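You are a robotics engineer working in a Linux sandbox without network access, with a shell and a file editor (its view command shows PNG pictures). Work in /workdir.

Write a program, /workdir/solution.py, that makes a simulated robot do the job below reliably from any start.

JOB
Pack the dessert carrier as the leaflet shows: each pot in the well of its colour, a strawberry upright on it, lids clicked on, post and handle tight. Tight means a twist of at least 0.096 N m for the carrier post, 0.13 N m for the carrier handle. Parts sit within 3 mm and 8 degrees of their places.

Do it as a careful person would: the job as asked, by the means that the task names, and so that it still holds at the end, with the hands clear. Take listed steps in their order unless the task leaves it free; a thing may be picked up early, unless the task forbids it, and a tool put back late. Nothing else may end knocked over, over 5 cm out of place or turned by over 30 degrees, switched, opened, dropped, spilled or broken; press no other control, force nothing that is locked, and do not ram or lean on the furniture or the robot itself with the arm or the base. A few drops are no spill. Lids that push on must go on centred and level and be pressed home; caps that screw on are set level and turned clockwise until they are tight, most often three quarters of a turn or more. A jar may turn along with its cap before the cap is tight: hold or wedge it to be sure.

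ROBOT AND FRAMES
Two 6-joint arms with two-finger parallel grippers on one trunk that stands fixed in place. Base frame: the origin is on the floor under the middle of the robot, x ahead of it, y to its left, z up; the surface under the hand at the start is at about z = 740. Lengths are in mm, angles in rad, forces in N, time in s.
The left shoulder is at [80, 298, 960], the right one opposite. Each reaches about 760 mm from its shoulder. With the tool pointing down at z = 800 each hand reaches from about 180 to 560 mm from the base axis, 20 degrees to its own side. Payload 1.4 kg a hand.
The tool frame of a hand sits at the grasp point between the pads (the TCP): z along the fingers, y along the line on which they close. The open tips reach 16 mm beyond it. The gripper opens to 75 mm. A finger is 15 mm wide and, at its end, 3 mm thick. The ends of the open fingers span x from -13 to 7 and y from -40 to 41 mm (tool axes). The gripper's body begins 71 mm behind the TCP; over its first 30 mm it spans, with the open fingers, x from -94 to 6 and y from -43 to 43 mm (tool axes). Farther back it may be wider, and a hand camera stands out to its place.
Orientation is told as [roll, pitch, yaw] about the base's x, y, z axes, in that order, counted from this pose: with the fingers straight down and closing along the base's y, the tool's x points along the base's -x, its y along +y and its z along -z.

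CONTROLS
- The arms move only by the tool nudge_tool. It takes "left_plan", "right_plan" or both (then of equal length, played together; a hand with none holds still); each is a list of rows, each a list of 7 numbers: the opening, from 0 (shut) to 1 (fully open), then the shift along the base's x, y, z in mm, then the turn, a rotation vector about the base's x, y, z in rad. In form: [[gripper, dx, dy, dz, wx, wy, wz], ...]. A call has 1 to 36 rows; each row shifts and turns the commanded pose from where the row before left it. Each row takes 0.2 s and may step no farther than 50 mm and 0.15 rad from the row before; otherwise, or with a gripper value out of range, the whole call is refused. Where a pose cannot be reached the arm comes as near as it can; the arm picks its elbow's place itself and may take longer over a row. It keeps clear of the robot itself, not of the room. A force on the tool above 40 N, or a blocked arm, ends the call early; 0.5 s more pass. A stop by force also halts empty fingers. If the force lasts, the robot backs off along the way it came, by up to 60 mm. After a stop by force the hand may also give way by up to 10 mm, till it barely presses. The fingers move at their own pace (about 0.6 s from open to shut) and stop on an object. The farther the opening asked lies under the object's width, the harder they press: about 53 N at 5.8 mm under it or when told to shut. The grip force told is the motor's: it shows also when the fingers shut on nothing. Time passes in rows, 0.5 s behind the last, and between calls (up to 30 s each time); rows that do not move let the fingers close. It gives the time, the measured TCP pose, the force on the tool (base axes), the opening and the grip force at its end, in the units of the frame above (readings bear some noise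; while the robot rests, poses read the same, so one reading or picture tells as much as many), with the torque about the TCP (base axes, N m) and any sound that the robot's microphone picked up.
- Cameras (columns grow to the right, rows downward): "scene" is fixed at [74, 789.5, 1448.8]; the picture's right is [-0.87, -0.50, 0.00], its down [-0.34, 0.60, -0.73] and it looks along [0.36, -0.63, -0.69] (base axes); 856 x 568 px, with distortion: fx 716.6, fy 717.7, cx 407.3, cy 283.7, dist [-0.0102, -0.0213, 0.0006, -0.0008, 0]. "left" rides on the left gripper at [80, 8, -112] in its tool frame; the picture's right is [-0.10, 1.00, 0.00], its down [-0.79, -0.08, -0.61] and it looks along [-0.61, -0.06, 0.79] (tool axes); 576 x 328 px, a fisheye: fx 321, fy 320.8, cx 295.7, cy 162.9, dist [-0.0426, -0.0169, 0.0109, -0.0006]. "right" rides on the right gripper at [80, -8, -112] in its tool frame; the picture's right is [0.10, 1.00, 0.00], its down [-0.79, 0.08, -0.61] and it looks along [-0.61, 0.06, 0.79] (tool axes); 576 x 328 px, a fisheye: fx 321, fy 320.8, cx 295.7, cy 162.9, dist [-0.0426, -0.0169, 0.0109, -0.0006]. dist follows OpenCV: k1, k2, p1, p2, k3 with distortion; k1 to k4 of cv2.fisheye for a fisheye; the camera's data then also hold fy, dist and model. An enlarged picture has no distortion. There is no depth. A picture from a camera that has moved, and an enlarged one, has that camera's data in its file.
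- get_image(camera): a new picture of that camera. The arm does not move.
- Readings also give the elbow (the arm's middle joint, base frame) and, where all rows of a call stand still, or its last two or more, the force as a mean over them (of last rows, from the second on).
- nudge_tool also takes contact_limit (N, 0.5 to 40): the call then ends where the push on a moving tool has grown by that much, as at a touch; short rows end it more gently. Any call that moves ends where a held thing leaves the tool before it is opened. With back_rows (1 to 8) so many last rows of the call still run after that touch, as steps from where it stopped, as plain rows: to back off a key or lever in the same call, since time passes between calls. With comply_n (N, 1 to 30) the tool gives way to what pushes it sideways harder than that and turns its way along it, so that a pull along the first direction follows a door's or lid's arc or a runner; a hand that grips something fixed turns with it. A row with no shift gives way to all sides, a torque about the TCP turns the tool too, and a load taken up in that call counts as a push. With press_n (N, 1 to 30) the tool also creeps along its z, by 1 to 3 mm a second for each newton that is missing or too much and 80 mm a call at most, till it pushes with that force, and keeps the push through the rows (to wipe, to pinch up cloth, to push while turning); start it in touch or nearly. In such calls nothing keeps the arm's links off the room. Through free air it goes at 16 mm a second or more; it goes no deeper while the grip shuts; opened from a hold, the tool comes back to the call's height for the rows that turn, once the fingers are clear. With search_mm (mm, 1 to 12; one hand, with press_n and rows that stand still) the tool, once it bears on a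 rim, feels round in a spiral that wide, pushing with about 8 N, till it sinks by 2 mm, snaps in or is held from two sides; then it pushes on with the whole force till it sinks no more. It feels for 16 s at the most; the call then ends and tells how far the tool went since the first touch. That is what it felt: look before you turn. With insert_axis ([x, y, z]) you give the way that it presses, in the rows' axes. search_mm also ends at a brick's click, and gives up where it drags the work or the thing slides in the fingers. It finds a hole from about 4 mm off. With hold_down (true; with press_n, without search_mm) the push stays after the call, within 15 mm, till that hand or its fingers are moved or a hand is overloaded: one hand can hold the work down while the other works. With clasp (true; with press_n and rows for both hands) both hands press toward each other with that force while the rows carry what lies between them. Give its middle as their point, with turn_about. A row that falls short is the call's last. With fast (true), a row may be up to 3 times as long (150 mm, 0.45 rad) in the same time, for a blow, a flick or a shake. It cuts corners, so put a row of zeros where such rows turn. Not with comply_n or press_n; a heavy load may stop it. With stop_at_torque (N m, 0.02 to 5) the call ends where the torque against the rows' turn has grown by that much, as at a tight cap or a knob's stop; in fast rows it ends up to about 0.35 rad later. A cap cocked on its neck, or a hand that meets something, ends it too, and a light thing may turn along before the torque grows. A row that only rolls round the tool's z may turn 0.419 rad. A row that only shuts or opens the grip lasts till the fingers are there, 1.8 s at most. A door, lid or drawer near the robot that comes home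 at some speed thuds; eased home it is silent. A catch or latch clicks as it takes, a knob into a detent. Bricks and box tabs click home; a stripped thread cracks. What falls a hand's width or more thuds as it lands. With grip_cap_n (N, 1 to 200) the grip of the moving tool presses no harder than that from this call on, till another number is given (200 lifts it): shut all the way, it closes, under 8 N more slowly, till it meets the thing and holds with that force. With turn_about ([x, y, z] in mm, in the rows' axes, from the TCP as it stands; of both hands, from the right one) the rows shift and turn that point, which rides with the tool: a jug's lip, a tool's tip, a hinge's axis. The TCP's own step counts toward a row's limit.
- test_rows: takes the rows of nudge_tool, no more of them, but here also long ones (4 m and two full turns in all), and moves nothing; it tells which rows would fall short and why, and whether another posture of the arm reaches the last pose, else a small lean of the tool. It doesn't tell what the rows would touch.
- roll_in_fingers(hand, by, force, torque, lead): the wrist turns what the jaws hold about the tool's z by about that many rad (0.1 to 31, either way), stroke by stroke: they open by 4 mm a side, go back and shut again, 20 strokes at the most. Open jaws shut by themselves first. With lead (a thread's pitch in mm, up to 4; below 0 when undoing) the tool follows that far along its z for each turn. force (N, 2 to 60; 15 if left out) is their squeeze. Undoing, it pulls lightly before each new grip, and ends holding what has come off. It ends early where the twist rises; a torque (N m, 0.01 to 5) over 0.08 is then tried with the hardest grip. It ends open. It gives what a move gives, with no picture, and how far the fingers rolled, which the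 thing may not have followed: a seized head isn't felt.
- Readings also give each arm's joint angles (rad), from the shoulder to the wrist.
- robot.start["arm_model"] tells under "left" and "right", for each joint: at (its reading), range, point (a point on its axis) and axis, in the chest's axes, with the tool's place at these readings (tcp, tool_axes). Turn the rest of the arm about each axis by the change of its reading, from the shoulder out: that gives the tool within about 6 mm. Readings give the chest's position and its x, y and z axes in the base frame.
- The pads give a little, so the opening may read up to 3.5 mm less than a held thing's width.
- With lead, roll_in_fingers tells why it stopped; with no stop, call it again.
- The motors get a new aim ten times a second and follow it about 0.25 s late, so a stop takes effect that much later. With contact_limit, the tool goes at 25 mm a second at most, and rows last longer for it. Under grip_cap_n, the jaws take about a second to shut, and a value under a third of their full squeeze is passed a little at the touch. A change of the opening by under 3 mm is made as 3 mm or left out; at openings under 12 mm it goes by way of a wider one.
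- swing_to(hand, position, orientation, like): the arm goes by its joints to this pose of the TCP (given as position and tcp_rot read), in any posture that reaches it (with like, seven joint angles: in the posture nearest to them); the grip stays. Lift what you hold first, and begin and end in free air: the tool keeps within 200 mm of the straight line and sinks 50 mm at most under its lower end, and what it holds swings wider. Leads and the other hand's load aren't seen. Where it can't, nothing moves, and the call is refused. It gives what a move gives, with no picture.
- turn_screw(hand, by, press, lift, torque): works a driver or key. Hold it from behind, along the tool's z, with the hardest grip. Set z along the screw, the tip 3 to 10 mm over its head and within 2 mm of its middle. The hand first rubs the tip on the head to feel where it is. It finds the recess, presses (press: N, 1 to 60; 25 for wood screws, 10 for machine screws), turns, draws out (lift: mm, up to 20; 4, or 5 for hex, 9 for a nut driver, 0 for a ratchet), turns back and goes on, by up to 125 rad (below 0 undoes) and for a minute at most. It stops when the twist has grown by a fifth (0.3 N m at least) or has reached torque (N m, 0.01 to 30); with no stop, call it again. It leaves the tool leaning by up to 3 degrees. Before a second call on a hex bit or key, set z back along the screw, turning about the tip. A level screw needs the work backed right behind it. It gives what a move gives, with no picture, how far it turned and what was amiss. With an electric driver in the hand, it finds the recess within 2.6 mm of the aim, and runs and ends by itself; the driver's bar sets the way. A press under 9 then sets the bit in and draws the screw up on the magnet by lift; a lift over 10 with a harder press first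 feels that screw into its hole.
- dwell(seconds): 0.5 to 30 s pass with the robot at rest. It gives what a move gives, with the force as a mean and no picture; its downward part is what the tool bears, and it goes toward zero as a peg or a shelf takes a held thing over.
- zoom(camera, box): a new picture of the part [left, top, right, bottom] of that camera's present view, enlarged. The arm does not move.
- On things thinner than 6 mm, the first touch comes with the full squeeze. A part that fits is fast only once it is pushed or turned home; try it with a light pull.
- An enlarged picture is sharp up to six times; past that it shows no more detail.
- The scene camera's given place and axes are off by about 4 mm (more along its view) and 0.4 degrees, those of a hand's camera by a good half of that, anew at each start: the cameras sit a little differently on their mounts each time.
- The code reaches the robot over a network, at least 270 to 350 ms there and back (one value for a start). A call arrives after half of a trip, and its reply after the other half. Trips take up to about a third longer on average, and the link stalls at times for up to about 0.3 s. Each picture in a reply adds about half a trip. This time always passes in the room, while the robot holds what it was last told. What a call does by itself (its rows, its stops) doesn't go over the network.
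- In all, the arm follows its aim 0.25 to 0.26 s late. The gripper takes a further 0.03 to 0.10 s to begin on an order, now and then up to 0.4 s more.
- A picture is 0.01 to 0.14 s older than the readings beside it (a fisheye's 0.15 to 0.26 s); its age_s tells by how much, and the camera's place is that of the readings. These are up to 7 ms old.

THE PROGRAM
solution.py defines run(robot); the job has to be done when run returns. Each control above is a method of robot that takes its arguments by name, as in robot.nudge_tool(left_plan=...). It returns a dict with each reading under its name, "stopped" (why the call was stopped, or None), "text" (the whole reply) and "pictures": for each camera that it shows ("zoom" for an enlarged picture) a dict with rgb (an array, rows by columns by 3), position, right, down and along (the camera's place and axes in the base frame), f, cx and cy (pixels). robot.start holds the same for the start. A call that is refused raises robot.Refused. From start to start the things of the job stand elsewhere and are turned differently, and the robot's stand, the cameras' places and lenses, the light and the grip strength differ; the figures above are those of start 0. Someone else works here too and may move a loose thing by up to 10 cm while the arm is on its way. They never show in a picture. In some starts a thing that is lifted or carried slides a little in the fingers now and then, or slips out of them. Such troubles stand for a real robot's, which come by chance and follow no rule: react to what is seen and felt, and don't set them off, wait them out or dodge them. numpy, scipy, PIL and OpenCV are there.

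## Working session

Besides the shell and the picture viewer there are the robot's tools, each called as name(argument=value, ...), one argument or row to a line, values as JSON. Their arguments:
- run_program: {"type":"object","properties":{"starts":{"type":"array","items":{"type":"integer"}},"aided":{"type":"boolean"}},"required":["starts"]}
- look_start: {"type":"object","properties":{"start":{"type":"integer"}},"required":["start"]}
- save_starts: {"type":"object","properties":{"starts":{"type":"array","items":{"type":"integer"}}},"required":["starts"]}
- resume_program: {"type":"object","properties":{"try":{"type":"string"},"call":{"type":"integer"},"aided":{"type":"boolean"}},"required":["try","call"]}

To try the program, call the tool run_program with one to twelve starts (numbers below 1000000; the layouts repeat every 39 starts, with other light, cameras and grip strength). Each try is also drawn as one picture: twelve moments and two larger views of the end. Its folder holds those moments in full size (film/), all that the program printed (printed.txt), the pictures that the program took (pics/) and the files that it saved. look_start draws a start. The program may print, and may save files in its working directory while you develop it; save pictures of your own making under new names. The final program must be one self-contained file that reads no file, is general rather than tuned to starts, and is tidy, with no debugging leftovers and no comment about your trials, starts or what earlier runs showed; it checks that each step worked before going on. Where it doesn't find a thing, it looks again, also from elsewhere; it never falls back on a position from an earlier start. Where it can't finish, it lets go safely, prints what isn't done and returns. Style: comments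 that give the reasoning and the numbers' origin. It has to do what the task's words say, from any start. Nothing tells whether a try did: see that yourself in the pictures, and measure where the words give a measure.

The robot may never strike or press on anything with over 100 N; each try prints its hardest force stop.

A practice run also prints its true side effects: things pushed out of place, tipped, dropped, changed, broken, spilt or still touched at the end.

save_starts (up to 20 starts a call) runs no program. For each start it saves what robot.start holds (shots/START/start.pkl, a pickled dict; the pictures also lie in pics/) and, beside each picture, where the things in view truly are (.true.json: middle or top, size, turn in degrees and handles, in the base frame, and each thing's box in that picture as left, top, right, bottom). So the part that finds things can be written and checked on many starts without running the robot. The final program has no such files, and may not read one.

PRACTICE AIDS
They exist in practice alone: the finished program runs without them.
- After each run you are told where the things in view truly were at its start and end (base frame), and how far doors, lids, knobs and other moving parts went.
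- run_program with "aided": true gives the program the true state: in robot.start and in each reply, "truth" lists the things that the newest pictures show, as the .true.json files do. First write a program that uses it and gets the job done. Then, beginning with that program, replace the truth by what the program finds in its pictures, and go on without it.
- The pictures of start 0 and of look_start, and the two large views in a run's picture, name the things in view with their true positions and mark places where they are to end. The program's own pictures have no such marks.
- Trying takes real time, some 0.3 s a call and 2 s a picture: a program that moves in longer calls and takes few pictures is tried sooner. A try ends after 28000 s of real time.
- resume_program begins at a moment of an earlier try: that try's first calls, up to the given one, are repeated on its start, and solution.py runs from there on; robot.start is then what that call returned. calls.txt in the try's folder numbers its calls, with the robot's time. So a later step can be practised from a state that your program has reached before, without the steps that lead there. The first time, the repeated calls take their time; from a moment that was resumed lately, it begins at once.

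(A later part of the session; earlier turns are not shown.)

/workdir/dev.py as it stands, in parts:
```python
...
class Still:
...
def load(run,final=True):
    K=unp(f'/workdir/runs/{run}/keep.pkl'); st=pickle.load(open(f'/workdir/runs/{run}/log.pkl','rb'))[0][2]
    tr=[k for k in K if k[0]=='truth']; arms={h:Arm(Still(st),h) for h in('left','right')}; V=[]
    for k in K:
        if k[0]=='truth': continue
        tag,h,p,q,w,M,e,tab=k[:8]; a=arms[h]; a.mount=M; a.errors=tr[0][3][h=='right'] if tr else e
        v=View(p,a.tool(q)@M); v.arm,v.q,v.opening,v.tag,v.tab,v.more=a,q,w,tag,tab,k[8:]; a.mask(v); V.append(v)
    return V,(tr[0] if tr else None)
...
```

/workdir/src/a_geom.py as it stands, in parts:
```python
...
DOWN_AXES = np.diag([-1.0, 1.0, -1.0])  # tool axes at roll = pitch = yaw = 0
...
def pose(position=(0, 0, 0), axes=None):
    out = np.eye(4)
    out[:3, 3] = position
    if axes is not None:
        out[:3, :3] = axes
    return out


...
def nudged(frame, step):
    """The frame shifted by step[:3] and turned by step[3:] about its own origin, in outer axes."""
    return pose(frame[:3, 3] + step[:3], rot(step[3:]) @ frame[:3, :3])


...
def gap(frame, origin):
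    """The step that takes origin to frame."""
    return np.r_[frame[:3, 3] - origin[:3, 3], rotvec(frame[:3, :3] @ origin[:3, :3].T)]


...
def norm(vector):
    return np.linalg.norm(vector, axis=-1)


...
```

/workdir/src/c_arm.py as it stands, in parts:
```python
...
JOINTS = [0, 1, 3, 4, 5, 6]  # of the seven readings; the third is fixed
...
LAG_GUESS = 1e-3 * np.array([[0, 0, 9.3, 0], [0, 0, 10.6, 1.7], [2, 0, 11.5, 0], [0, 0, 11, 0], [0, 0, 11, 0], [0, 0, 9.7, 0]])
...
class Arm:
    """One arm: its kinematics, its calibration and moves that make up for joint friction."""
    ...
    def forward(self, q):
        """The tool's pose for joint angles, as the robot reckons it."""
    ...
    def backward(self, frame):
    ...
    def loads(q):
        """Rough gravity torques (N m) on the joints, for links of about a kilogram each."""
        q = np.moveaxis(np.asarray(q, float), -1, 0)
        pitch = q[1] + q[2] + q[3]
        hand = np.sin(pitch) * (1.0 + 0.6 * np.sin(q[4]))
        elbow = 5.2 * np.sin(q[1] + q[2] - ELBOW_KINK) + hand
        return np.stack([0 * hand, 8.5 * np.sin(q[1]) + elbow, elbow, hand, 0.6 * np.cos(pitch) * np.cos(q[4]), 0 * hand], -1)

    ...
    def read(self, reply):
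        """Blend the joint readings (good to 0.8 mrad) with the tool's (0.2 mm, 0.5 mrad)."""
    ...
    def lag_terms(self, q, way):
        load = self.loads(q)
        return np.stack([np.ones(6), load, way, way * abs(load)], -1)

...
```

```bash
cd /workdir && cat src/d_things.py; cat t_d8.py; cat log_tail.py
```

```text
# -------------------------------------------------------------------- things

GRID_STEP = 4.0
GRID = np.stack(np.meshgrid(np.arange(100, 920, GRID_STEP), np.arange(-800, 800, GRID_STEP), indexing="ij"), -1)


@functools.lru_cache(20)
def grid_pixels(view, camera, height):
    eye = np.frombuffer(camera).reshape(4, 4)[:3, 3]
    uv = view.project(np.dstack([GRID, np.full(GRID.shape[:2], TABLE + height)])).astype(np.float32)
    near = norm(GRID - eye[:2]) < 1.9 * (eye[2] - TABLE - height)  # not at a grazing angle
    return uv, (view.visible(uv) & near).astype(np.float32)


def ground(view, names, height):
    """The share of some colours over the grid, taken to lie at a height above the table, and where it is in view."""
    uv, seen = grid_pixels(view, view.frame.tobytes(), height)
    return view.share(names, uv) * seen, seen


def largest_patch(mask):
    _, labels, stats, _ = cv2.connectedComponentsWithStats(mask.astype(np.uint8))
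    return mask & (labels == 1 + np.argmax(np.r_[stats[1:, cv2.CC_STAT_AREA], 0]))


def average(image, kernel):
    return cv2.filter2D(image, -1, kernel, borderType=cv2.BORDER_CONSTANT)


def around(reach):
    steps = np.arange(-int(reach / GRID_STEP), int(reach / GRID_STEP) + 1) * GRID_STEP
    return np.stack(np.meshgrid(steps, steps, indexing="ij"), -1)


def ring(inner, outer):
    return lambda at: (norm(at) >= inner) & (norm(at) <= outer)


def patch(half_x, half_y, x=0, y=0):
    return lambda at: (abs(at - (x, y)) <= (half_x, half_y)).all(-1)


def border(half_x, half_y, width):
    return lambda at: patch(half_x + width, half_y + width)(at) & ~patch(half_x, half_y)(at)


class Kind:
    """A kind of thing. Its frame is in the middle of its underside, z up as it stands when packed.

    bodies give its outline and solids what it hides. marks are (height, region, colours, weight):
    the weighted shares of colours in regions of level planes add up to about 1 where it stands.
    A lopsided thing has several looks, as it may face any way.
    """

    def __init__(self, name, number, radius, height, bodies, marks, solids=None, period=None, rests=np.eye(4), stacked=False):
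        self.name, self.number, self.radius, self.height = name, number, radius, height
        self.bodies, self.marks, self.period, self.rests, self.kernels = bodies, marks, period, rests, None
        self.solids = solids or [Body(lathe([(radius, 0), (radius, height)]))]
        self.own_screens, self.looks = bodies if stacked else [], [bodies]
        self.upright, self.lying = self, np.eye(4)  # for a fallen thing: its kind proper, and that one's frame in this one's

    def spot(self, view, least=0.5):
        """The places in a view that match the marks, best first."""
        cells = np.argwhere(ground(view, self.marks[0][2], self.marks[0][0])[0] > 0.5)
        if len(cells) < 5:
            return []
        area = around(1.45 * self.radius + 28)
        crop = tuple(slice(max(low - len(area), 0), high + len(area)) for low, high in zip(cells.min(0), cells.max(0)))
        maps = [[one[crop] for one in ground(view, names, height)] for height, _, names, _ in self.marks]
        yaws = np.linspace(0, self.period, int(self.period * self.radius / 12), endpoint=False) if self.period else [0.0]
        if self.kernels is None:
            self.kernels = np.array([[region(area @ rot(yaw * UP)[:2, :2]) for _, region, _, _ in self.marks]
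                                     for yaw in yaws], np.float32)
            self.kernels /= self.kernels.sum((2, 3), keepdims=True)
        # A first, rough score over all yaws at once picks the places worth a closer look.
        rough, grid, found = self.score(maps, self.kernels.mean(0)), GRID[crop], []
        for _ in range(self.number + 1):
            cell = np.array(np.unravel_index(rough.argmax(), rough.shape))
            if rough[tuple(cell)] < (0.1 if self.period else least):
                break
            rough[norm(grid - grid[tuple(cell)]) < max(1.5 * self.radius, 30)] = 0
            slack = int(self.radius / 3 / GRID_STEP) if self.period else 0
            window, near = (tuple(slice(max(c - reach, 0), c + reach + 1) for c in cell)
                            for reach in (len(area) // 2 + slack, slack))
            scores, part = np.zeros((len(yaws), *rough.shape), np.float32), [(a[window], b[window]) for a, b in maps]
            for score, kernels in zip(scores, self.kernels):
                score[window] = self.score(part, kernels)
            scores = scores[(slice(None), *near)]
            k, row, column = np.unravel_index(scores.argmax(), scores.shape)
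            if scores.max() > least:
                found.append((float(scores.max()), upright(*grid[near][row, column], yaw=yaws[k]) @ self.rests))
        return sorted(found, key=lambda one: -one[0])

    def score(self, maps, kernels):
        return sum(mark[3] * average(share, kernel) / np.maximum(average(seen, kernel), 0.6)
                   for (share, seen), mark, kernel in zip(maps, self.marks, kernels))


# Sizes in mm, measured in close pictures.
PLATE_HALF, PLATE_TOP, RING_TOP, STUD_TOP = 95.0, 16.0, 28.3, 28.0
WELLS = np.array([(47.35, 47.35, PLATE_TOP), (-47.35, 47.35, PLATE_TOP), (-47.35, -47.35, PLATE_TOP), (47.35, -47.35, PLATE_TOP)])
FLUFF_TOP, POST_SHOULDER, BOARD_TOP, MAT_TOP, PEG_OFFSET = 51.5, 93.0, 8.0, 6.0, 75.0
STEM, BAR_MIDDLE = 26.5, 35.2

RING_COLOURS = FLAVOURS + ("floor",)
WOOD, METAL, GLOOM = ("wood", "yellow"), ("white", "grey", "black", "brown"), ("black", "grey")
RINGS = [Body(lathe([(32.95, 0), (32.95, 11.7), (32.35, 12.3)], well), RING_COLOURS, ("white",), 48) for well in WELLS]
HOLES = [Hole(lathe([(27.8, 0), (27.8, 9.4), (30.8, 12.3)], well), ("white",), RING_COLOURS, 36) for well in WELLS]
PLATE = Body(rounded_box((PLATE_HALF, PLATE_HALF, 8), 3.4, (0, 0, 8)), ("white",), ("table",), 80)


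def on_rings(at):
    return abs(norm(abs(at) - WELLS[0, :2]) - 30) < 5


BASE = Kind("base", 1, 95, RING_TOP, [PLATE] + RINGS + HOLES,
            [(20, on_rings, RING_COLOURS, 0.7), (20, lambda at: patch(92, 92)(at) & ~on_rings(at), ("white",), 0.6),
             (20, lambda at: patch(92, 92)(at) & ~on_rings(at), RING_COLOURS + ("table", "wood"), -0.6),
             (20, border(100, 100, 10), ("white",), -0.3)], [PLATE] + RINGS, np.pi / 2)
POTS = {colour: Kind(colour + " pot", 1, 27, 60, [Body(lathe([(24.9, FLUFF_TOP)]), (colour,), faint=True)],
                     [(50, ring(0, 23), (colour,), 0.85), (28, ring(0, 20), (colour,), 0.3),
                      (50, ring(29, 40), (colour,), -0.5), (0, ring(50, 55), (colour,), -0.7)])
        for colour in FLAVOURS}
PACK = Kind("cool pack", 1, 27, 68,
            [Body(lathe([(24, 0), (27.1, 3), (27.1, 65.2), (24, 68.3)]), ("blue",), count=70),
             Hole(lathe([(9.7, 68.3)]), None, ("blue",), 24, faint=True)],
            [(66, ring(12, 25), ("blue",), 0.6), (4, ring(0, 24), ("blue",), 0.5), (66, ring(30, 40), ("blue",), -0.4)])
# A strawberry's sections (radius, height, shift): its tip leans to one side, and each section is a rounded triangle.
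SECTIONS = np.array([(8.3, 0, -0.7), (11.0, 3.3, -0.5), (13.1, 7.3, -0.3), (13.3, 12.3, 0.2), (12.1, 17.3, 1.0),
                     (10.3, 21.8, 2.0), (8.1, 25.3, 2.9), (5.8, 27.8, 3.8), (2.4, 29.5, 4.6)])
BULGE = 1 + 0.067 * np.sin(2 * RING) - 0.034 * np.cos(3 * RING) + 0.019 * np.sin(3 * RING)
BERRY_FLESH = np.vstack([lathe([(r, 0)]) * BULGE[:, None] + (x, 0, z) for r, z, x in SECTIONS])[::2]
BERRY = Kind("strawberry", 4, 14, 30, [Body(lathe(SECTIONS[:, :2]), ("red",), count=40)],
             [(14, ring(0, 11), ("red",), 1.0), (14, ring(22, 32), ("red", "pink", "white"), -1.0)])
BERRY.looks = [[Body(BERRY_FLESH @ rot(yaw * UP), ("red",), count=40)] for yaw in RING[::4]]
LID = Kind("lid", 4, 30.5, 38,
           [Body(lathe([(30.6, 0), (30.6, 10.3), (29.9, 11.3)]), ("white", "grey"), faint=True),
            Hole(lathe([(23.9, 9.8), (23.9, 11.3)]), None, ("white",), 36)],
           [(11, ring(24, 30), ("white",), 1.2), (11, ring(0, 18), ("white",), -0.6), (11, ring(35, 42), ("white",), -0.6)],
           [Body(lathe([(30.5, 0), (30.5, 11)])), Body(lathe([(25, 11), (24, 30), (12, 38)]))])
DISC = Kind("keeper disc", 1, 82, 18,
            [Body(lathe([(82.4, 0), (82.4, 3.5)]), WOOD, count=90), Body(lathe([(16, 17.5)]), WOOD, count=30, faint=True),
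             Hole(lathe([(4.3, 17.5)]), None, WOOD, 12, faint=True)],
            [(4, ring(50, 80), WOOD, 1.0), (4, ring(86, 104), WOOD, -1.5)],
            [Body(lathe([(82, 0), (82, 4)])), Body(lathe([(16, 4), (16, 18)]))])
POST = Kind("post", 1, 9, 121,
            [Body(lathe([(3.7, 100), (3.7, 120), (3, 121)]), METAL, count=30, faint=True),
             Body(lathe([(7.6, 0), (9, 1.5), (9, 91.5), (7.6, POST_SHOULDER)]), count=60)],
            [(8, ring(10, 22), ("green",), 0.55), (124, ring(0, 4), METAL, 0.25), (113, ring(0, 4), METAL, 0.25),
             (101, ring(0, 8), METAL, 0.35), (116, ring(17, 22), METAL, -0.5)],
            [Body(lathe([(9, 0), (9, POST_SHOULDER)])), Body(lathe([(4, POST_SHOULDER), (4, 121)]))],
            rests=pose((0, 0, BOARD_TOP)), stacked=True)
SHOULDER_RIM = Rim(lathe([(9, 91.3)]), METAL, count=48, faint=True)  # the post's silhouette hardly shows a slide along it
HANDLE_BODIES = [Body(rounded_box((36.3, 10.1, 8.8), 6, (0, 0, BAR_MIDDLE)), GLOOM),
                 Body(lathe([(10.9, 0), (10.9, STEM)]), GLOOM, count=36)]
HANDLE = Kind("handle", 1, 36, 44, HANDLE_BODIES,
              [(40, patch(33, 7), GLOOM, 1.0), (40, border(42, 26, 10), GLOOM, -0.7)], HANDLE_BODIES, np.pi, stacked=True)
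# A lying handle's frame is under the middle of its bar; its thicker stem tips it by 3 degrees.
HANDLE_LYING = pose((0, -35, 11), rot([-np.radians(93), 0, 0]))
LAID_BODIES = [Body(apply(HANDLE_LYING, body.points), GLOOM, count=body.count) for body in HANDLE_BODIES]
LAID_HANDLE = Kind("handle", 1, 36, 22, LAID_BODIES,
                   [(11, patch(33, 7, 0, 10), GLOOM, 0.7), (11, patch(8, 10, 0, -12), GLOOM, 0.4),
                    (11, border(44, 30, 10), GLOOM, -0.9),
                    (11, lambda at: patch(9, 9, 28, -18)(at) | patch(9, 9, -28, -18)(at), GLOOM, -0.3)],
                   LAID_BODIES, 2 * np.pi, pose((0, 11, 0)), stacked=True)
KINDS = [POST, PACK, *POTS.values(), BERRY, LID, DISC, LAID_HANDLE]

# What makes a sighting: the least score of the marks, and share and number of outline points found.
PROOF = {**dict.fromkeys(KINDS, (0.6, 0.45, 14)), **dict.fromkeys(POTS.values(), (0.72, 0.6, 20)),
         POST: (0.9, 0.55, 24), HANDLE: (0.6, 0.6, 30), LAID_HANDLE: (0.6, 0.65, 30)}


class Fall(NamedTuple):
    """What there is to know of a kind of thing that has fallen over, in mm and degrees."""
    colour: str
    bodies: list
    middle: float  # of its coloured part, along its axis; it is gripped there
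    width: float
    patch: float   # the radius of that part
    rests: list    # the tilts, and turns about its axis, at which it comes to rest; first one on its side
    rights: int    # let go at up to this tilt, it surely falls back upright


FALLS = {**{kind: Fall(colour, [Body(lathe([(24.9, 2), (24.9, FLUFF_TOP)]), tuple({colour, "brown"}))], 27, 54, 28,
                       [(90, 0), (50, 0), (0, 0), (180, 0)], 10)
            for colour, kind in POTS.items()},
         PACK: Fall("blue", PACK.bodies[:1], 34, 54, 32, [(90, 0), (50, 0), (0, 0)], 5),
         BERRY: Fall("red", [Body(BERRY_FLESH, ("red", "pink", "brown"), count=40)], 12, 27, 14,
                     [(100, 100), (120, -110), (115, -135), (115, 135), (91, 20), (40, 0), (0, 0)], 25),
         LID: Fall("white", [LID.bodies[0], Hole(lathe([(27.6, 0), (23.9, 9.8), (23.9, 11.3)]), None, ("white",), 36)],
                   5.6, 61, 32, [(109, 0), (0, 0), (180, 0)], 40),
         POST: Fall("white", [POST.bodies[0], Body(POST.bodies[1].points, METAL, faint=True)], 47, 18, 46,
                    [(90, 0), (0, 0)], 0)}


def placed(bodies, frame):
    return [type(body)(apply(frame, body.points), body.inside, body.outside, body.count, body.faint) for body in bodies]


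def best_fit(fits):
    return max(fits, key=lambda fit: fit.score)


def locate(view, kind, frame, spread, reaches=(8, 4, 2.5, 2), screens=()):
    """Fit a thing's outline to a view, from a guess of its pose; screens are bodies, in the room, that may hide it.

    spread tells how far off the guess may be: sideways and in height (mm), in tilt and in yaw (rad).
    """
    screens, to_camera = placed(screens, inv(frame)) + kind.own_screens, inv(view.frame)
    sideways, height, tilt, yaw = spread
    fit = best_fit(Fit(lambda x: [(view, to_camera @ nudged(frame, x), bodies, screens)],
                       [sideways, sideways, height, tilt, tilt, yaw if kind.period else 1e-6], reaches)
                   for bodies in (kind.looks if norm(gap(frame, view.frame)[:3]) < 250 else [kind.bodies]))
    fit.frame = nudged(frame, fit.x)
    return fit


def proven(kind, fit, share=1.0):
    return fit.support > share * PROOF[kind][1] and fit.count >= share * PROOF[kind][2]
exec(open('dev.py').read())
np.set_printoptions(precision=0)
run,h=sys.argv[1:3]
a,H=history('031_start'+run,h); L=pickle.load(open(f'runs/031_start{run}/log.pkl','rb'))
sw=[i for i,(n,k,r) in enumerate(L) if n=='swing_to' and k['hand']==h]; print('resync',sw)
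prev=None; last=-99
for j,rows,q,w,f,t in H:
    if prev is not None and len(rows)>6 and not L[j][2]['stopped']:
        way=np.sign(rows[-1]-rows[max(len(rows)-7,0)]); ok=abs(rows[-1]-rows[max(len(rows)-7,0)])>0.03
        if ok.sum()>=5 and j-last>int(sys.argv[3]):
            last=j; lag=(a.lag_terms(q,way*ok)*LAG_GUESS).sum(1); A,B=a.forward(q+lag),a.forward(rows[-1]); g=gap(A,B)
            print(j,np.array2string(q[[0,2,5]],precision=1),'pos',g[:3],'rot tool',B[:3,:3].T@g[3:]*1e3,'el',round((q+lag-rows[-1])[2]*1e3))
    prev=q


import pickle as _pk, time as _tm, traceback as _tb
np.set_printoptions(linewidth=200,suppress=True,precision=2)
class _Log:
    def __init__(s,r): s._r=r; s.start=r.start; s.Refused=r.Refused; s.L=[('start',{},r.start)]; s.f=open('dev.txt','w'); s.k=open('keep.pkl','wb')
    def __getattr__(s,n):
        f=getattr(s._r,n)
        def g(**k):
            r=f(**k); s.L.append((n,k,{a:b for a,b in r.items() if a not in('pictures','text')}))
            if r.get('stopped'): s.say('STOPPED',n,r['stopped'])
            if r.get('heard'): s.say('SOUND',r['heard'])
            if 'short by' in r.get('text',''): s.say('SHORT',r['text'][r['text'].index('short by')-90:][:120])
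            return r
        return g
    def say(s,*a): print(len(s.L)-1,*a,file=s.f,flush=True)
DEG=np.array([1,1,1,57.3,57.3,57.3])
def keep(tag,v,*more): _pk.dump((f'{len(LOG.L)-1} '+tag,v.arm.name,v.picture,v.q,v.opening,v.arm.mount.copy(),v.arm.errors.copy(),v.arm.table,*more),LOG.k)
_run=run
def run(robot):
    global say,KEEP,LOG
    L=LOG=_Log(robot); say=L.say; KEEP=[]; t=_tm.time()
    if RESUME.endswith('.pkl'):
        def init(s,r):
            s.__dict__.update(restore(RESUME).__dict__)
            for t in s.sighted+s.packed: t.inspected=False
            for a in s.arms: a.motors=getattr(a,'motors',a.q); a.snapped=False; a.aimed=getattr(a,'aimed',a.forward(a.command))
        Packer.__init__=init
    try: _run(L)
    except Exception: say(_tb.format_exc()); print(_tb.format_exc()[-700:])
    finally:
        _pk.dump(L.L,open('log.pkl','wb')); L.k.close(); print('real',round(_tm.time()-t),'cpu',round(_tm.process_time()),'calls',len(L.L),'MB',__import__('resource').getrusage(0).ru_maxrss//1024)

import copyreg as _cr, os as _os
class _P(_pk.Pickler):
    def persistent_id(s,o):
        if o is LOG: return ('robot',)
        if isinstance(o,Kind) and o.upright is not o: return ('tilted',_KINDS.index(o.upright),round(np.degrees(np.arccos(o.lying[2,2].clip(-1,1)))))
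        if isinstance(o,Kind): return ('kind',_KINDS.index(o))
        if isinstance(o,type) and o.__name__ in globals() and globals()[o.__name__] is o and o.__module__==Kind.__module__: return ('cls',o.__name__)
        if isinstance(o,View): return ('none',)
class _U(_pk.Unpickler):
    def persistent_load(s,p): return {'tilted':lambda:tilted(_KINDS[p[1]],p[2]),'robot':lambda:LOG,'kind':lambda:_KINDS[p[1]],'cls':lambda:globals()[p[1]],'none':lambda:None}[p[0]]()
_KINDS=[BASE,POST,PACK,*POTS.values(),BERRY,LID,DISC,LAID_HANDLE,HANDLE]+[k for k in list(globals().values()) if isinstance(k,Kind)]
def checkpoint(W,tag):
    say('CKPT',tag,LOG.L[-1][2].get('t')); W.dev_last=tag
    with open(f'ck_{len(LOG.L)-1}.pkl','wb') as f: _P(f).dump(W)
def restore(path): return _U(open(path,'rb')).load()
```

```bash
cd /workdir && grep -n "def history" -A22 dev.py; ls runs | tail -30; sed -n 1,3p runs/031_start208/calls.txt | cut -c1-600; sed -n 200,201p runs/031_start208/calls.txt | cut -c1-800
```

```text
42:def history(run,name):
43-    L=pickle.load(open(f'/workdir/runs/{run}/log.pkl','rb')); a=Arm(Still(L[0][2]),name); C=a.forward(a.q); H=[]
44-    for i,(n,k,r) in enumerate(L):
45-        if n=='swing_to' and k['hand']==name: C=pose(k['position'],Rotation.from_euler('xyz',k['orientation']).as_matrix()@DOWN_AXES)
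46-        if n=='nudge_tool' and name+'_plan' in k:
47-            rows=[]
48-            for row in k[name+'_plan']: C=nudged(C,np.array(row[1:])); rows.append(a.backward(C))
49-            a.read(r); H.append((i,np.array(rows),a.q.copy(),a.width,a.force,a.torque))
50-    return a,H
51-def world(run,n):
52-    g=dict(globals()); L=pickle.load(open(f'/workdir/runs/{run}/log.pkl','rb'))
53-    KK=[BASE,POST,PACK,*POTS.values(),BERRY,LID,DISC,LAID_HANDLE,HANDLE]+[k for k in list(globals().values()) if isinstance(k,Kind)]
54-    class U(pickle.Unpickler):
55-        def persistent_load(s,p): return {'tilted':lambda:tilted(KK[p[1]],p[2]),'robot':lambda:Still(L[0][2]),'kind':lambda:KK[p[1]],'cls':lambda:globals()[p[1]],'none':lambda:None}[p[0]]()
56-    return U(open(f'/workdir/runs/{run}/ck_{n}.pkl','rb')).load()
57-def say(*a): pass
58-def keep(*a): pass
59-def show(W): print([(t.kind.name[:4],*map(int,t.frame[:3,3]),t.trust) for t in W.sighted])
029_start25
029_start26
029_start28
029_start30
029_start38
030_start1
030_start11
030_start14
030_start16
030_start18
030_start21
030_start34
030_start4
030_start5
030_start7
031_start1
031_start14
031_start195
031_start198
031_start207
031_start208
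031_start21
031_start212
031_start34
031_start5
032_start0
033_start208
034_start208
035_start208
036_start208
1 3.7 s nudge_tool
2 7.9 s nudge_tool
3 8.3 s get_image
200 490.9 s nudge_tool
201 502.6 s nudge_tool
```

```bash
cd /workdir && cat > t_e1.py <<'E'
exec(open('dev.py').read())
np.set_printoptions(precision=1)
def hist(run,name,f):
    L=pickle.load(open(f'/workdir/runs/{run}/log.pkl','rb')); a=Arm(Still(L[0][2]),name); C=a.forward(a.q); out=[]
    for i,(n,k,r) in enumerate(L):
        if n=='swing_to' and k['hand']==name: C=pose(k['position'],Rotation.from_euler('xyz',k['orientation']).as_matrix()@DOWN_AXES)
        if n=='nudge_tool' and name+'_plan' in k:
            Cs=[]
            for row in k[name+'_plan']: C=f(C,np.array(row[1:])); Cs.append(C)
            if len(Cs)>6 and not r['stopped']:
                rows=a.backward(np.array(Cs[-7:])); q=np.array(r[name+'_joint angles'])[JOINTS]
                way=np.sign(rows[-1]-rows[0]); ok=abs(rows[-1]-rows[0])>0.03
                if ok.sum()>=4 and q[2]>1.1:
                    lag=(a.lag_terms(q,way*ok)*LAG_GUESS).sum(1); out.append(np.where(ok,q+lag-rows[-1],np.nan))
    return np.array(out)
HS={'asis':lambda C,r:nudged(C,r),
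 'r3':lambda C,r:nudged(C,np.r_[r[:3],r[3:].round(3)]),
 'r2':lambda C,r:nudged(C,np.r_[r[:3],r[3:].round(2)]),
 'dead':lambda C,r:nudged(C,r*(not(norm(r[:3])<0.5 and norm(r[3:])<0.005))),
 'deadr':lambda C,r:nudged(C,np.r_[r[:3],r[3:]*(norm(r[3:])>0.001)]),
 'deadr2':lambda C,r:nudged(C,np.r_[r[:3],r[3:]*(norm(r[3:])>0.003)]),
}
for run in sys.argv[1:]:
  for h in ('left','right'):
    print(run,h,end=': ')
    for n,f in HS.items():
        o=hist('031_start'+run,h,f); print(n,len(o),round(float(np.sqrt(np.nanmean(o.clip(-.05,.05)**2)))*1e3,1),end=' | ')
    print()
E
python3 t_e1.py 1 14 198 207 212 34
```

```text
1 left: asis 42 6.4 | r3 40 13.8 | r2 54 41.5 | dead 42 6.8 | deadr 41 8.1 | deadr2 36 7.5 | 
1 right: asis 18 5.4 | r3 18 7.4 | r2 19 27.5 | dead 18 5.6 | deadr 18 5.2 | deadr2 18 6.7 | 
14 left: asis 52 12.7 | r3 53 29.4 | r2 49 44.7 | dead 52 12.1 | deadr 52 22.3 | deadr2 52 18.6 | 
14 right: asis 33 9.6 | r3 33 21.4 | r2 29 31.6 | dead 33 9.5 | deadr 32 8.8 | deadr2 32 11.1 | 
198 left: asis 53 10.0 | r3 52 11.8 | r2 56 36.6 | dead 54 11.5 | deadr 52 15.1 | deadr2 53 16.0 | 
198 right: asis 28 9.1 | r3 27 12.5 | r2 27 31.4 | dead 28 9.2 | deadr 28 9.1 | deadr2 28 9.1 | 
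207 left: asis 76 9.5 | r3 77 15.0 | r2 69 37.9 | dead 77 10.0 | deadr 78 20.9 | deadr2 78 27.2 | 
207 right: asis 73 7.6 | r3 76 10.9 | r2 66 36.8 | dead 74 7.7 | deadr 75 7.8 | deadr2 76 11.4 | 
212 left: asis 61 14.9 | r3 59 27.8 | r2 51 38.6 | dead 62 14.3 | deadr 61 22.4 | deadr2 60 32.2 | 
212 right: asis 77 7.2 | r3 76 19.8 | r2 76 42.9 | dead 77 7.6 | deadr 77 10.8 | deadr2 75 13.6 | 
34 left: asis 87 11.5 | r3 87 14.5 | r2 76 37.6 | dead 87 10.7 | deadr 87 12.8 | deadr2 87 23.5 | 
34 right: asis 90 7.8 | r3 86 19.1 | r2 80 41.6 | dead 91 8.0 | deadr 86 7.2 | deadr2 89 8.3 | 
```

```bash
cd /workdir && cat > t_e2.py <<'E'
exec(open('dev.py').read())
np.set_printoptions(precision=0,nanstr='.',linewidth=200,suppress=True)
run,name=sys.argv[1:3]; stepn=int(sys.argv[3])
L=pickle.load(open(f'/workdir/runs/{run}/log.pkl','rb')); a=Arm(Still(L[0][2]),name); C=a.forward(a.q); buf=[]; nrows=0; last=0
for i,(n,k,r) in enumerate(L):
    if n=='swing_to' and k['hand']==name: C=pose(k['position'],Rotation.from_euler('xyz',k['orientation']).as_matrix()@DOWN_AXES); print(i,'resync'); buf=[]
    if n=='nudge_tool' and name+'_plan' in k:
        Cs=[]
        for row in k[name+'_plan']: C=nudged(C,np.array(row[1:])); Cs.append(C); nrows+=1
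        if len(Cs)>6 and not r['stopped']:
            rows=a.backward(np.array(Cs[-7:])); q=np.array(r[name+'_joint angles'])[JOINTS]
            way=np.sign(rows[-1]-rows[0]); ok=abs(rows[-1]-rows[0])>0.03
            if ok.sum()>=4 and q[2]>1.1:
                lag=(a.lag_terms(q,way*ok)*LAG_GUESS).sum(1); d=np.where(ok,q+lag-rows[-1],0)
                g=gap(a.forward(rows[-1]+d),a.forward(rows[-1]))
                print(i,nrows,np.where(ok,d*1e3,np.nan),'pos',g[:3],'rot',g[3:]*1e3, np.array2string(q[:3],precision=1)) if i-last>=stepn else 0
                last=i if i-last>=stepn else last
E
python3 t_e2.py 031_start212 left 8
```

```text
10 58 [-10.  -2.   3.   1.    .    .] pos [-1.  2. -0.] rot [ 0.  2. 10.] [ 0.  -0.1  1.8]
32 123 [ 5.  4. 18. -6.  3.  0.] pos [-2. -2. -6.] rot [ 3. 16. -5.] [-0.   0.5  1.2]
123 401 [-6. -2.  9. -2.   .  1.] pos [-2.  0. -2.] rot [-2.  4.  7.] [-0.5  0.   1.6]
280 414 [ 4. 29. -5.  5.   .   .] pos [ -2.  -2. -12.] rot [-3. 29. -4.] [-0.1  0.6  1.5]
320 623 [  . 32. -3. 21.   . -8.] pos [ -8.  -1. -15.] rot [ 0. 48. -4.] [-0.1  0.5  2.5]
396 991 [-3. 10.  8. -7.   . -8.] pos [ 0.  1. -4.] rot [-5.  9. -5.] [-0.5  0.   1.7]
471 1016 [ 7. 21. 13.   .   . -0.] pos [-0. -2. -6.] rot [-23.  26.  -7.] [-0.7 -0.1  1.7]
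481 1070 [ -5.   4.  14.    .    . -10.] pos [-2.  2. -4.] rot [ 7. 17. -5.] [ 0.4 -0.1  1.8]
521 1116 [ 4. 27.  7.   .   . -2.] pos [ 1. -0. -6.] rot [-22.  25.  -6.] [-0.7 -0.   1.7]
531 1170 [ -7.  -2.  21.    .    . -12.] pos [-3.  3. -4.] rot [ 7. 17. -5.] [ 0.4 -0.1  1.8]
560 1213 [-1. 13.   .   .  9. -7.] pos [ 0.  2. -5.] rot [11. 10. -5.] [0.1 0.4 1.5]
622 1476 [ 4. 20. 15.   .   . -5.] pos [-1. -2. -6.] rot [-23.  26.  -9.] [-0.7 -0.1  1.7]
632 1530 [-1.  1. 16.   .   . -7.] pos [-3.  2. -4.] rot [ 7. 16. -6.] [ 0.4 -0.1  1.8]
725 1587 [ -2.  17.  -7.    .   3. -15.] pos [ 2.  1. -5.] rot [ 10.   6. -11.] [0.4 0.6 1.3]
919 2413 [ 5. 23. 14.   .   . -6.] pos [-1. -2. -7.] rot [-24.  28. -11.] [-0.7 -0.   1.7]
929 2467 [ -3.  -4.  21.    .    . -15.] pos [-3.  3. -4.] rot [  6.  15. -12.] [ 0.4 -0.1  1.8]
1020 2569 [  1.  15.  11.  -5.    . -16.] pos [-2.  2. -9.] rot [ 15.  14. -16.] [0.7 0.5 1.5]
1034 2630 [ -2.  13.    . -11.    . -12.] pos [ 2.  2. -3.] rot [ -2.   2. -10.] [-0.5  0.   1.7]
1155 2661 [ -2. -21.    . -16.   9. -17.] pos [2. 0. 8.] rot [-25. -28.  -6.] [ 1.2 -0.5  2. ]
1181 2782 [  0.  17.  -5.    .    . -13.] pos [ 1.  1. -3.] rot [ -6.  11. -13.] [-0.5  0.   1.6]
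1209 2798 [ -8.  29. -11.  13.    . -37.] pos [  2.   5. -10.] rot [ 34.  18. -27.] [0.7 0.5 1.2]
1221 2867 [   .    .  -1.  -2.  -4. -27.] pos [ 1. -1.  0.] rot [ -5.  -9. -26.] [0.7 0.7 1.1]
1240 2914 [ -8.  32. -16.   9.    .    .] pos [  3.   1. -10.] rot [17. 19.  8.] [0.7 0.5 1.2]
1252 2983 [   .    .   4.  -6.  -4. -27.] pos [ 1. -1. -1.] rot [ -6.  -9. -26.] [0.7 0.7 1.1]
1271 3030 [ -6.  36. -23.  13.   4. -35.] pos [ 4.  2. -9.] rot [ 33.  12. -26.] [0.7 0.5 1.2]
1283 3103 [   .    .  19. -23.  -4. -24.] pos [ 1. -1. -5.] rot [ -7.  -9. -23.] [0.7 0.7 1.1]
1303 3151 [-10.  36. -17.   4.   7. -37.] pos [  7.   4. -11.] rot [ 33.   8. -21.] [0.7 0.5 1.2]
1315 3224 [   .    .  24. -32.   1. -21.] pos [ 2. -1. -6.] rot [ -5. -15. -19.] [0.7 0.7 1.2]
1335 3272 [ -6.  29.  -6.   4.   8. -34.] pos [  4.   4. -11.] rot [ 36.  10. -22.] [0.7 0.5 1.2]
1347 3345 [   .    .  22. -30.  -5. -24.] pos [ 2. -2. -5.] rot [-10. -13. -23.] [0.7 0.7 1.1]
1367 3393 [ -8.  23.   1.   2.   2. -36.] pos [  3.   5. -10.] rot [ 32.  14. -25.] [0.7 0.5 1.2]
1375 3446 [   .  10.  10. -24.  -2. -22.] pos [ 3. -2. -7.] rot [ -4. -11. -21.] [0.6 0.7 1.2]
1396 3500 [ -8.  31. -15.  15.   4. -36.] pos [  3.   5. -10.] rot [ 37.  17. -24.] [0.7 0.5 1.2]
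1408 3572 [   .  12.  11. -27.  -4. -23.] pos [ 3. -2. -8.] rot [ -7. -11. -22.] [0.7 0.7 1.2]
1429 3626 [ -7.  27.  -5.  -5.   2. -37.] pos [  4.   2. -10.] rot [ 26.   8. -27.] [0.7 0.5 1.2]
1441 resync
1445 3710 [   .   3. -10.   7.    .   1.] pos [ 0. -0.  1.] rot [-0.  0.  1.] [0.7 0.5 1.3]
1458 resync
1462 3803 [ 4. -4. -0.  3.   . 10.] pos [-0. -1.  1.] rot [1. 0. 6.] [-0.5  0.   1.7]
```

```bash
cd /workdir && cat > t_e3.py <<'E'
exec(open('dev.py').read())
np.set_printoptions(precision=1,nanstr='.',linewidth=200,suppress=True)
run,name=sys.argv[1:3]; lo,hi,st=map(int,sys.argv[3:6])
L=pickle.load(open(f'/workdir/runs/{run}/log.pkl','rb')); a=Arm(Still(L[0][2]),name); C=a.forward(a.q)
for i,(n,k,r) in enumerate(L):
    if n=='swing_to' and k['hand']==name: C=pose(k['position'],Rotation.from_euler('xyz',k['orientation']).as_matrix()@DOWN_AXES)
    mine=n=='nudge_tool' and name+'_plan' in k
    if mine:
        for row in k[name+'_plan']: C=nudged(C,np.array(row[1:]))
    if lo<=i<=hi and name+'_joint angles' in r and (mine or i%st==0 or n=='swing_to' or r['stopped']):
        q=np.array(r[name+'_joint angles'])[JOINTS]
        print(i,n[:5],'M' if mine else ' ',len(k.get(name+'_plan',[])),[x for x in k if 'plan' not in x],(a.backward(C)-q)*1e3,np.array(r[name+'_position'])-C[:3,3],(r['stopped'] or '')[:20])
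E
python3 t_e3.py 031_start212 left 120 285 12
```

```text
120 nudge M 1 [] [-0.  -5.5 -1.5 -2.4  1.8 -1.3] [-2.2 -0.5 -2.2] 
121 nudge M 1 ['grip_cap_n'] [-2.  -5.5 -1.5 -1.4  0.8 -1.3] [-2.  -1.  -2.1] 
122 nudge M 8 [] [ -9.9 -25.5  -6.4   5.8 -10.  -13.1] [ -4.2  -3.4 -10.9] 
123 nudge M 14 [] [ -3.6 -17.9 -18.4  13.1  -7.2   8.7] [ 0.3  0.6 -8.1] 
132 nudge   0 [] [ -3.6 -15.9 -12.4  13.1  -5.2   6.7] [ 0.8  1.2 -6.6] 
144 nudge   0 [] [ -1.6 -13.9  -7.4  11.1  -5.2   6.7] [ 1.4  1.7 -5.4] 
155 nudge   0 ['stop_at_torque'] [ -1.6 -12.9  -4.4  11.1  -5.2   6.7] [ 1.9  2.1 -4.2] stopped in row 13 (r
156 swing   0 ['hand', 'position', 'orientation', 'like'] [ -1.6 -12.9  -4.4  11.1  -5.2   6.7] [ 1.9  2.1 -4.2] 
168 nudge   0 [] [ -1.6 -12.9  -4.4  11.1  -5.2   6.7] [ 1.9  2.1 -4.2] 
180 nudge   0 ['grip_cap_n'] [ -1.6 -12.9  -5.4  11.1  -5.2   6.7] [ 1.8  2.1 -4.2] 
192 nudge   0 [] [ -1.6 -12.9  -5.4  11.1  -5.2   6.7] [ 1.8  2.1 -4.2] 
204 nudge   0 [] [ -1.6 -12.9  -5.4  11.1  -5.2   6.7] [ 1.8  2.1 -4.1] 
228 nudge   0 [] [ -1.6 -12.9  -5.4  11.1  -5.2   6.7] [ 1.8  2.1 -4.1] 
252 nudge   0 [] [ -1.6 -12.9  -5.4  11.1  -5.2   6.7] [ 1.7  2.1 -4.1] 
261 nudge   0 ['stop_at_torque'] [ -1.6 -12.9  -5.4  11.1  -5.2   6.7] [ 1.7  2.  -4.1] stopped in row 27 (r
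262 swing   0 ['hand', 'position', 'orientation', 'like'] [ -1.6 -12.9  -5.4  11.1  -5.2   6.7] [ 1.7  2.  -4.1] 
264 nudge   0 ['grip_cap_n'] [ -1.6 -12.9  -5.4  11.1  -5.2   6.7] [ 1.7  2.  -4.1] 
274 nudge   0 ['stop_at_torque'] [ -1.6 -12.9  -5.4  11.1  -5.2   6.7] [ 1.8  2.  -4.1] stopped in row 3 (ri
275 swing   0 ['hand', 'position', 'orientation', 'like'] [ -1.6 -12.9  -5.4  11.1  -5.2   6.7] [ 1.7  2.  -4.1] 
276 nudge   0 [] [ -1.6 -12.9  -5.4  11.1  -5.2   6.7] [ 1.7  2.  -4.1] 
280 nudge M 13 [] [  5.2  -0.6  -4.3 -15.9 -15.3  -3.4] [-5.7  4.4 -1.9] 
282 nudge M 7 [] [  9.    3.1   1.  -22.  -13.7  18. ] [-4.7  6.9  1.1] 
284 nudge M 6 [] [  6.2   0.3   4.1 -20.9 -12.9  17.9] [-3.9  5.5  0.4] 
285 nudge M 5 [] [  0.6 -38.    4.5  10.9   1.9   2.5] [ -1.8  -0.1 -15.9] 
```

```bash
cd /workdir && cat > t_e4.py <<'E'
exec(open('dev.py').read())
np.set_printoptions(precision=1)
def meas(r,name): return pose(r[name+'_position'],Rotation.from_euler('xyz',r[name+'_tcp_rot']).as_matrix()@DOWN_AXES)
def hist(run,name,mode):
    L=pickle.load(open(f'/workdir/runs/{run}/log.pkl','rb')); a=Arm(Still(L[0][2]),name); C=a.forward(a.q); out=[]
    for i,(n,k,r) in enumerate(L):
        if n=='swing_to' and k['hand']==name: C=pose(k['position'],Rotation.from_euler('xyz',k['orientation']).as_matrix()@DOWN_AXES)
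        if n=='swing_to' and k['hand']!=name and mode=='other': C=meas(r,name)
        if n=='nudge_tool' and name+'_plan' in k:
            Cs=[]
            for row in k[name+'_plan']: C=nudged(C,np.array(row[1:])); Cs.append(C)
            if len(Cs)>6 and not r['stopped']:
                rows=a.backward(np.array(Cs[-7:])); q=np.array(r[name+'_joint angles'])[JOINTS]
                way=np.sign(rows[-1]-rows[0]); ok=abs(rows[-1]-rows[0])>0.03
                if ok.sum()>=4 and q[2]>1.1:
                    lag=(a.lag_terms(q,way*ok)*LAG_GUESS).sum(1); out.append(np.where(ok,q+lag-rows[-1],np.nan))
    return np.array(out)
for run in sys.argv[1:]:
  for h in ('left','right'):
    print(run,h,end=': ')
    for n in ('asis','other'):
        o=hist('031_start'+run,h,n); print(n,len(o),round(float(np.sqrt(np.nanmean(o.clip(-.05,.05)**2)))*1e3,1),np.nanmean(o,0)*1e3,end=' | ')
    print()
E
python3 t_e4.py 1 14 198 207 212 34 5 195
```

```text
1 left: asis 42 6.4 [-0.5  1.4  2.8  0.7  1.4  4.3] | other 42 6.4 [-0.5  1.4  2.8  0.7  1.4  4.3] | 
1 right: asis 18 5.4 [ 0.4  1.3  3.8 -0.4  2.1  0.6] | other 18 4.8 [ 0.1  1.2  2.3  2.  -0.1 -1.4] | 
14 left: asis 52 12.7 [ 2.7  9.  -6.4  7.8  1.2  1.7] | other 52 7.6 [ 1.2  1.4  1.7  0.3 -3.1  5.7] | 
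14 right: asis 33 9.6 [-1.4 -1.   3.6 -4.1  3.3 -2.4] | other 33 9.4 [-0.9 -1.8  4.2 -4.2  4.  -2.3] | 
198 left: asis 53 10.0 [-0.9  2.1 -0.9  0.  -6.4 -2.5] | other 55 7.1 [ 0.2 -1.3  1.4  2.8 -1.7  3.4] | 
198 right: asis 28 9.1 [-2.6  0.5  1.  -4.8  2.2 -0.5] | other 28 7.2 [-2.1 -1.1  1.1 -1.6  1.3 -1.9] | 
207 left: asis 76 9.5 [-1.6  3.9 -0.4  2.5 -1.7 -3.9] | other 76 6.4 [-0.6 -0.6  4.5  1.5  1.8  1.5] | 
207 right: asis 73 7.6 [-1.4  4.   1.8 -2.4  3.1 -1. ] | other 73 6.2 [-1.   0.5  4.  -1.6  3.4 -1.3] | 
212 left: asis 61 14.9 [ -0.7  16.    3.2  -5.4   2.3 -15.6] | other 61 6.9 [ 1.3  3.1  3.9  0.8 -3.5  3.2] | 
212 right: asis 77 7.2 [-0.7 -0.1  1.3  0.   4.2 -3. ] | other 77 7.2 [-0.7 -0.1  1.3  0.   4.2 -3. ] | 
34 left: asis 87 11.5 [ 2.8  6.7  2.9 -2.7 -3.9 -1.8] | other 87 7.2 [-0.2  2.   2.3  2.4 -5.   2.3] | 
34 right: asis 90 7.8 [ 0.1  0.2  4.  -1.8  1.8 -3.4] | other 89 8.7 [-1.2  0.9  4.2 -2.4  0.  -2.6] | 
5 left: asis 243 5.5 [ 1.9  3.8  1.5  4.2 -1.1 -1.8] | other 243 5.5 [ 1.9  3.8  1.5  4.2 -1.1 -1.8] | 
5 right: asis 57 7.1 [-2.5 -1.2  7.2 -4.5  0.7  3.7] | other 57 5.5 [-0.9 -0.2  4.5  0.7  0.7  1.7] | 
195 left: asis 44 5.5 [ 0.8  3.2  2.3 -0.  -2.1  1.2] | other 44 5.5 [ 0.8  3.2  2.3 -0.  -2.1  1.2] | 
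195 right: asis 55 8.8 [-5.   8.6 -2.9  3.4 -3.   0.2] | other 55 5.2 [ 0.1 -0.2  4.2  2.2 -1.   0.5] | 
```

```bash
cd /workdir && cat > ex13.py <<'E'

def run(robot):
    r=robot.start
    def own(name,r): return robot.swing_to(hand=name,position=r[name+'_position'],orientation=r[name+'_tcp_rot'],like=list(r[name+'_joint angles']))
    plan=[[1,0,0,-20,0,0,0],[1,0,0,-20,0,0,0],[1,0,0,20,0,0,0],[1,0,0,20,0,0,0],[1,0,0,0,0,0,0],[1,0,0,0,0,0,0]]
    for k in range(3):
        r=robot.nudge_tool(left_plan=plan); print('plain',r['left_position'])
    for k in range(5):
        r=own('right',r)
        r=robot.nudge_tool(left_plan=plan); print('swing',r['left_position'])
    for k in range(4):
        r=robot.nudge_tool(right_plan=[[1,0,0,0,0,0,0.1*(-1)**k]]*4,stop_at_torque=0.02); s=r['stopped']
        r=robot.nudge_tool(left_plan=plan); print('stop',s and s[:30],r['left_position'])
E
cat src/*.py ex13.py | grep -v '# DEV' > solution.py; python3 -c "import ast;ast.parse(open('/workdir/solution.py').read())"; echo ok
```

```text
ok
```

run_program(
  starts=[0],
  aided=true,
)

```text
start 0: the program ran to its end; ended at 39 s after 21 calls; force stops 0; side effects: none; picture: runs/037_start0/film.png
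truly, at the start (base frame, mm): carrier base middle [488.0, 64.0, 754.0], turned -92.0 degrees; strawberry fluff pot middle [663.0, 312.0, 770.0], turned -180.0 degrees; small strawberry middle [439.0, 270.0, 755.0], turned -127.0 degrees; lemon fluff pot middle [571.0, 352.0, 770.0], turned -135.0 degrees; small strawberry middle [432.0, 215.0, 755.0], turned -5.0 degrees; chocolate fluff pot middle [645.0, 6.0, 770.0], turned 83.0 degrees; small strawberry middle [565.0, 448.0, 755.0], turned -69.0 degrees; blueberry fluff pot middle [357.0, 500.0, 770.0], turned -40.0 degrees; small strawberry middle [318.0, 46.0, 755.0], turned -50.0 degrees; cool pack middle [485.0, 478.0, 774.0], turned 92.0 degrees; keeper disc middle [699.0, -265.0, 749.0], turned -178.0 degrees; dome lid middle [324.0, -103.0, 759.0], turned -53.0 degrees; dome lid middle [561.0, -159.0, 759.0], turned -169.0 degrees; dome lid middle [437.0, -160.0, 759.0], turned 138.0 degrees; dome lid middle [329.0, -231.0, 759.0], turned -142.0 degrees; carrier post middle [338.0, -329.0, 808.0], turned -96.0 degrees
truly, at the end (base frame, mm): carrier base middle [488.0, 64.0, 754.0], turned -92.0 degrees; strawberry fluff pot middle [663.0, 312.0, 770.0], turned -180.0 degrees; small strawberry middle [439.0, 270.0, 755.0], turned -127.0 degrees; lemon fluff pot middle [571.0, 352.0, 770.0], turned -135.0 degrees; small strawberry middle [432.0, 215.0, 755.0], turned -5.0 degrees; chocolate fluff pot middle [645.0, 6.0, 770.0], turned 83.0 degrees; small strawberry middle [565.0, 448.0, 755.0], turned -69.0 degrees; blueberry fluff pot middle [357.0, 500.0, 770.0], turned -40.0 degrees; small strawberry middle [318.0, 46.0, 755.0], turned -50.0 degrees; cool pack middle [485.0, 478.0, 774.0],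 turned 92.0 degrees; keeper disc middle [699.0, -265.0, 749.0], turned -178.0 degrees; dome lid middle [324.0, -103.0, 759.0], turned -53.0 degrees; dome lid middle [561.0, -159.0, 759.0], turned -169.0 degrees; dome lid middle [437.0, -160.0, 759.0], turned 138.0 degrees; dome lid middle [329.0, -231.0, 759.0], turned -142.0 degrees; carrier post middle [338.0, -329.0, 808.0], turned -96.0 degrees
plain [337.3, 276.8, 952.8]
plain [337.7, 277.8, 953.8]
plain [338.5, 277.7, 954.4]
swing [336.9, 277.1, 953.3]
swing [336.0, 277.4, 952.2]
swing [337.4, 277.2, 953.7]
swing [338.0, 277.3, 952.8]
swing [337.4, 277.1, 951.9]
stop None [336.7, 277.4, 952.0]
stop None [338.3, 277.3, 954.2]
stop None [337.7, 277.4, 952.6]
stop None [337.2, 277.1, 953.1]
```

```bash
cd /workdir && cat > t_e5.py <<'E'
exec(open('dev.py').read())
import glob
np.set_printoptions(precision=1,suppress=True,linewidth=200)
def meas(r,name): return pose(r[name+'_position'],Rotation.from_euler('xyz',r[name+'_tcp_rot']).as_matrix()@DOWN_AXES)
D=[]
for run in sorted(glob.glob('runs/031_*')+glob.glob('runs/030_*')):
  L=pickle.load(open(f'{run}/log.pkl','rb'))
  for name in ('left','right'):
    a=Arm(Still(L[0][2]),name); C=a.forward(a.q)
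    for i,(n,k,r) in enumerate(L):
        if n=='swing_to' and k['hand']==name: C=pose(k['position'],Rotation.from_euler('xyz',k['orientation']).as_matrix()@DOWN_AXES)
        if n=='nudge_tool' and name+'_plan' not in k and r['stopped']: C=meas(r,name)
        if n=='nudge_tool' and name+'_plan' in k:
            Cs=[C]
            for row in k[name+'_plan']: C=nudged(C,np.array(row[1:])); Cs.append(C)
            if len(Cs)>5 and not r['stopped'] and 'stop_at_torque' not in k and not np.any(k[name+'_plan'][-1][1:]):
                rows=a.backward(np.array(Cs[-8:])); q=np.array(r[name+'_joint angles'])[JOINTS]
                d=np.diff(rows,axis=0); way=np.sign(rows[-1]-rows[0]); ok=(abs(rows[-1]-rows[0])>0.05)&((d*way>-1e-3).all(0))
                D.append((run,name,i,q,way*ok,rows[-1]-q,r[name+'_width']))
pickle.dump(D,open('lagdata.pkl','wb'))
q,way,lag=(np.array([d[k] for d in D]) for k in (3,4,5)); load=Arm.loads(q)
for k in range(6):
    m=(way[:,k]!=0)&(abs(lag[:,k])<0.07); A=np.c_[np.ones(m.sum()),load[m,k],way[m,k],way[m,k]*abs(load[m,k])]
    x=np.linalg.lstsq(A,lag[m,k],rcond=None)[0]; print(k,m.sum(),x*1e3,'sd',np.std(lag[m,k]-A@x)*1e3,'guess sd',np.sqrt(np.mean((lag[m,k]-A@LAG_GUESS[k])**2))*1e3)
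for lo,hi in ((0.5,0.7),(0.7,0.85),(0.85,1.0),(1.0,1.15),(1.15,1.4),(1.4,1.8),(1.8,2.6)):
    print(lo,hi,end=' ')
    for k in (1,2,3):
      for w in (-1,1):
        m=(way[:,k]==w)&(q[:,2]>lo)&(q[:,2]<=hi)
        print(f'| j{k} {w:+d} n{m.sum()}',np.round(np.percentile(lag[m,k],[15,50,85])*1e3).astype(int) if m.any() else '',end='')
    print()
E
python3 t_e5.py
```

```text
0 4237 [-0.5  0.   5.7  0. ] sd 3.240313267700241 guess sd 4.862894194057031
1 6861 [-1.7 -0.2  3.4  2.2] sd 5.3878356240256915 guess sd 7.579082465625554
2 5984 [-2.5  0.1 10.   0.7] sd 7.306144172347531 guess sd 8.620130322123046
3 6174 [-0.8 -2.8  8.4  6.9] sd 5.924241934669239 guess sd 6.579076097934898
4 1262 [ 0.1  8.3  9.5 15.4] sd 4.00106104872271 guess sd 5.276541885487418
5 3827 [ 0.5  0.  10.7  0. ] sd 4.38963137150707 guess sd 4.5474370759968705
0.5 0.7 | j1 -1 n5 [-45 -35  24]| j1 +1 n32 [15 22 34]| j2 -1 n44 [-32 -13  -1]| j2 +1 n0 | j3 -1 n0 | j3 +1 n42 [ 2 11 96]
0.7 0.85 | j1 -1 n90 [-44 -34 -28]| j1 +1 n128 [17 24 30]| j2 -1 n187 [-26 -15  -2]| j2 +1 n23 [ 2 13 22]| j3 -1 n22 [-20 -16  -8]| j3 +1 n176 [ 1  9 16]
0.85 1.0 | j1 -1 n166 [-40 -33 -28]| j1 +1 n252 [18 25 33]| j2 -1 n269 [-26 -17  -6]| j2 +1 n156 [ 1 13 21]| j3 -1 n144 [-21 -13  -5]| j3 +1 n285 [ 2 10 17]
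1.0 1.15 | j1 -1 n282 [-37 -32 -25]| j1 +1 n370 [17 23 29]| j2 -1 n446 [-25 -16  -8]| j2 +1 n214 [ 4 12 21]| j3 -1 n245 [-21 -13  -7]| j3 +1 n358 [ 3  9 16]
1.15 1.4 | j1 -1 n414 [-36 -30 -25]| j1 +1 n664 [15 22 29]| j2 -1 n514 [-24 -17  -8]| j2 +1 n570 [ 4 11 18]| j3 -1 n780 [-18 -11  -5]| j3 +1 n367 [ 4 10 16]
1.4 1.8 | j1 -1 n1045 [-28 -17 -12]| j1 +1 n1353 [10 15 22]| j2 -1 n1183 [-22 -16 -10]| j2 +1 n1070 [ 7 12 17]| j3 -1 n800 [-18 -12  -7]| j3 +1 n1062 [ 4  8 13]
1.8 2.6 | j1 -1 n1094 [-26 -20 -12]| j1 +1 n922 [13 17 22]| j2 -1 n235 [-21 -17 -13]| j2 +1 n1047 [ 7 12 17]| j3 -1 n1188 [-20 -14  -8]| j3 +1 n685 [ 3  9 14]
```

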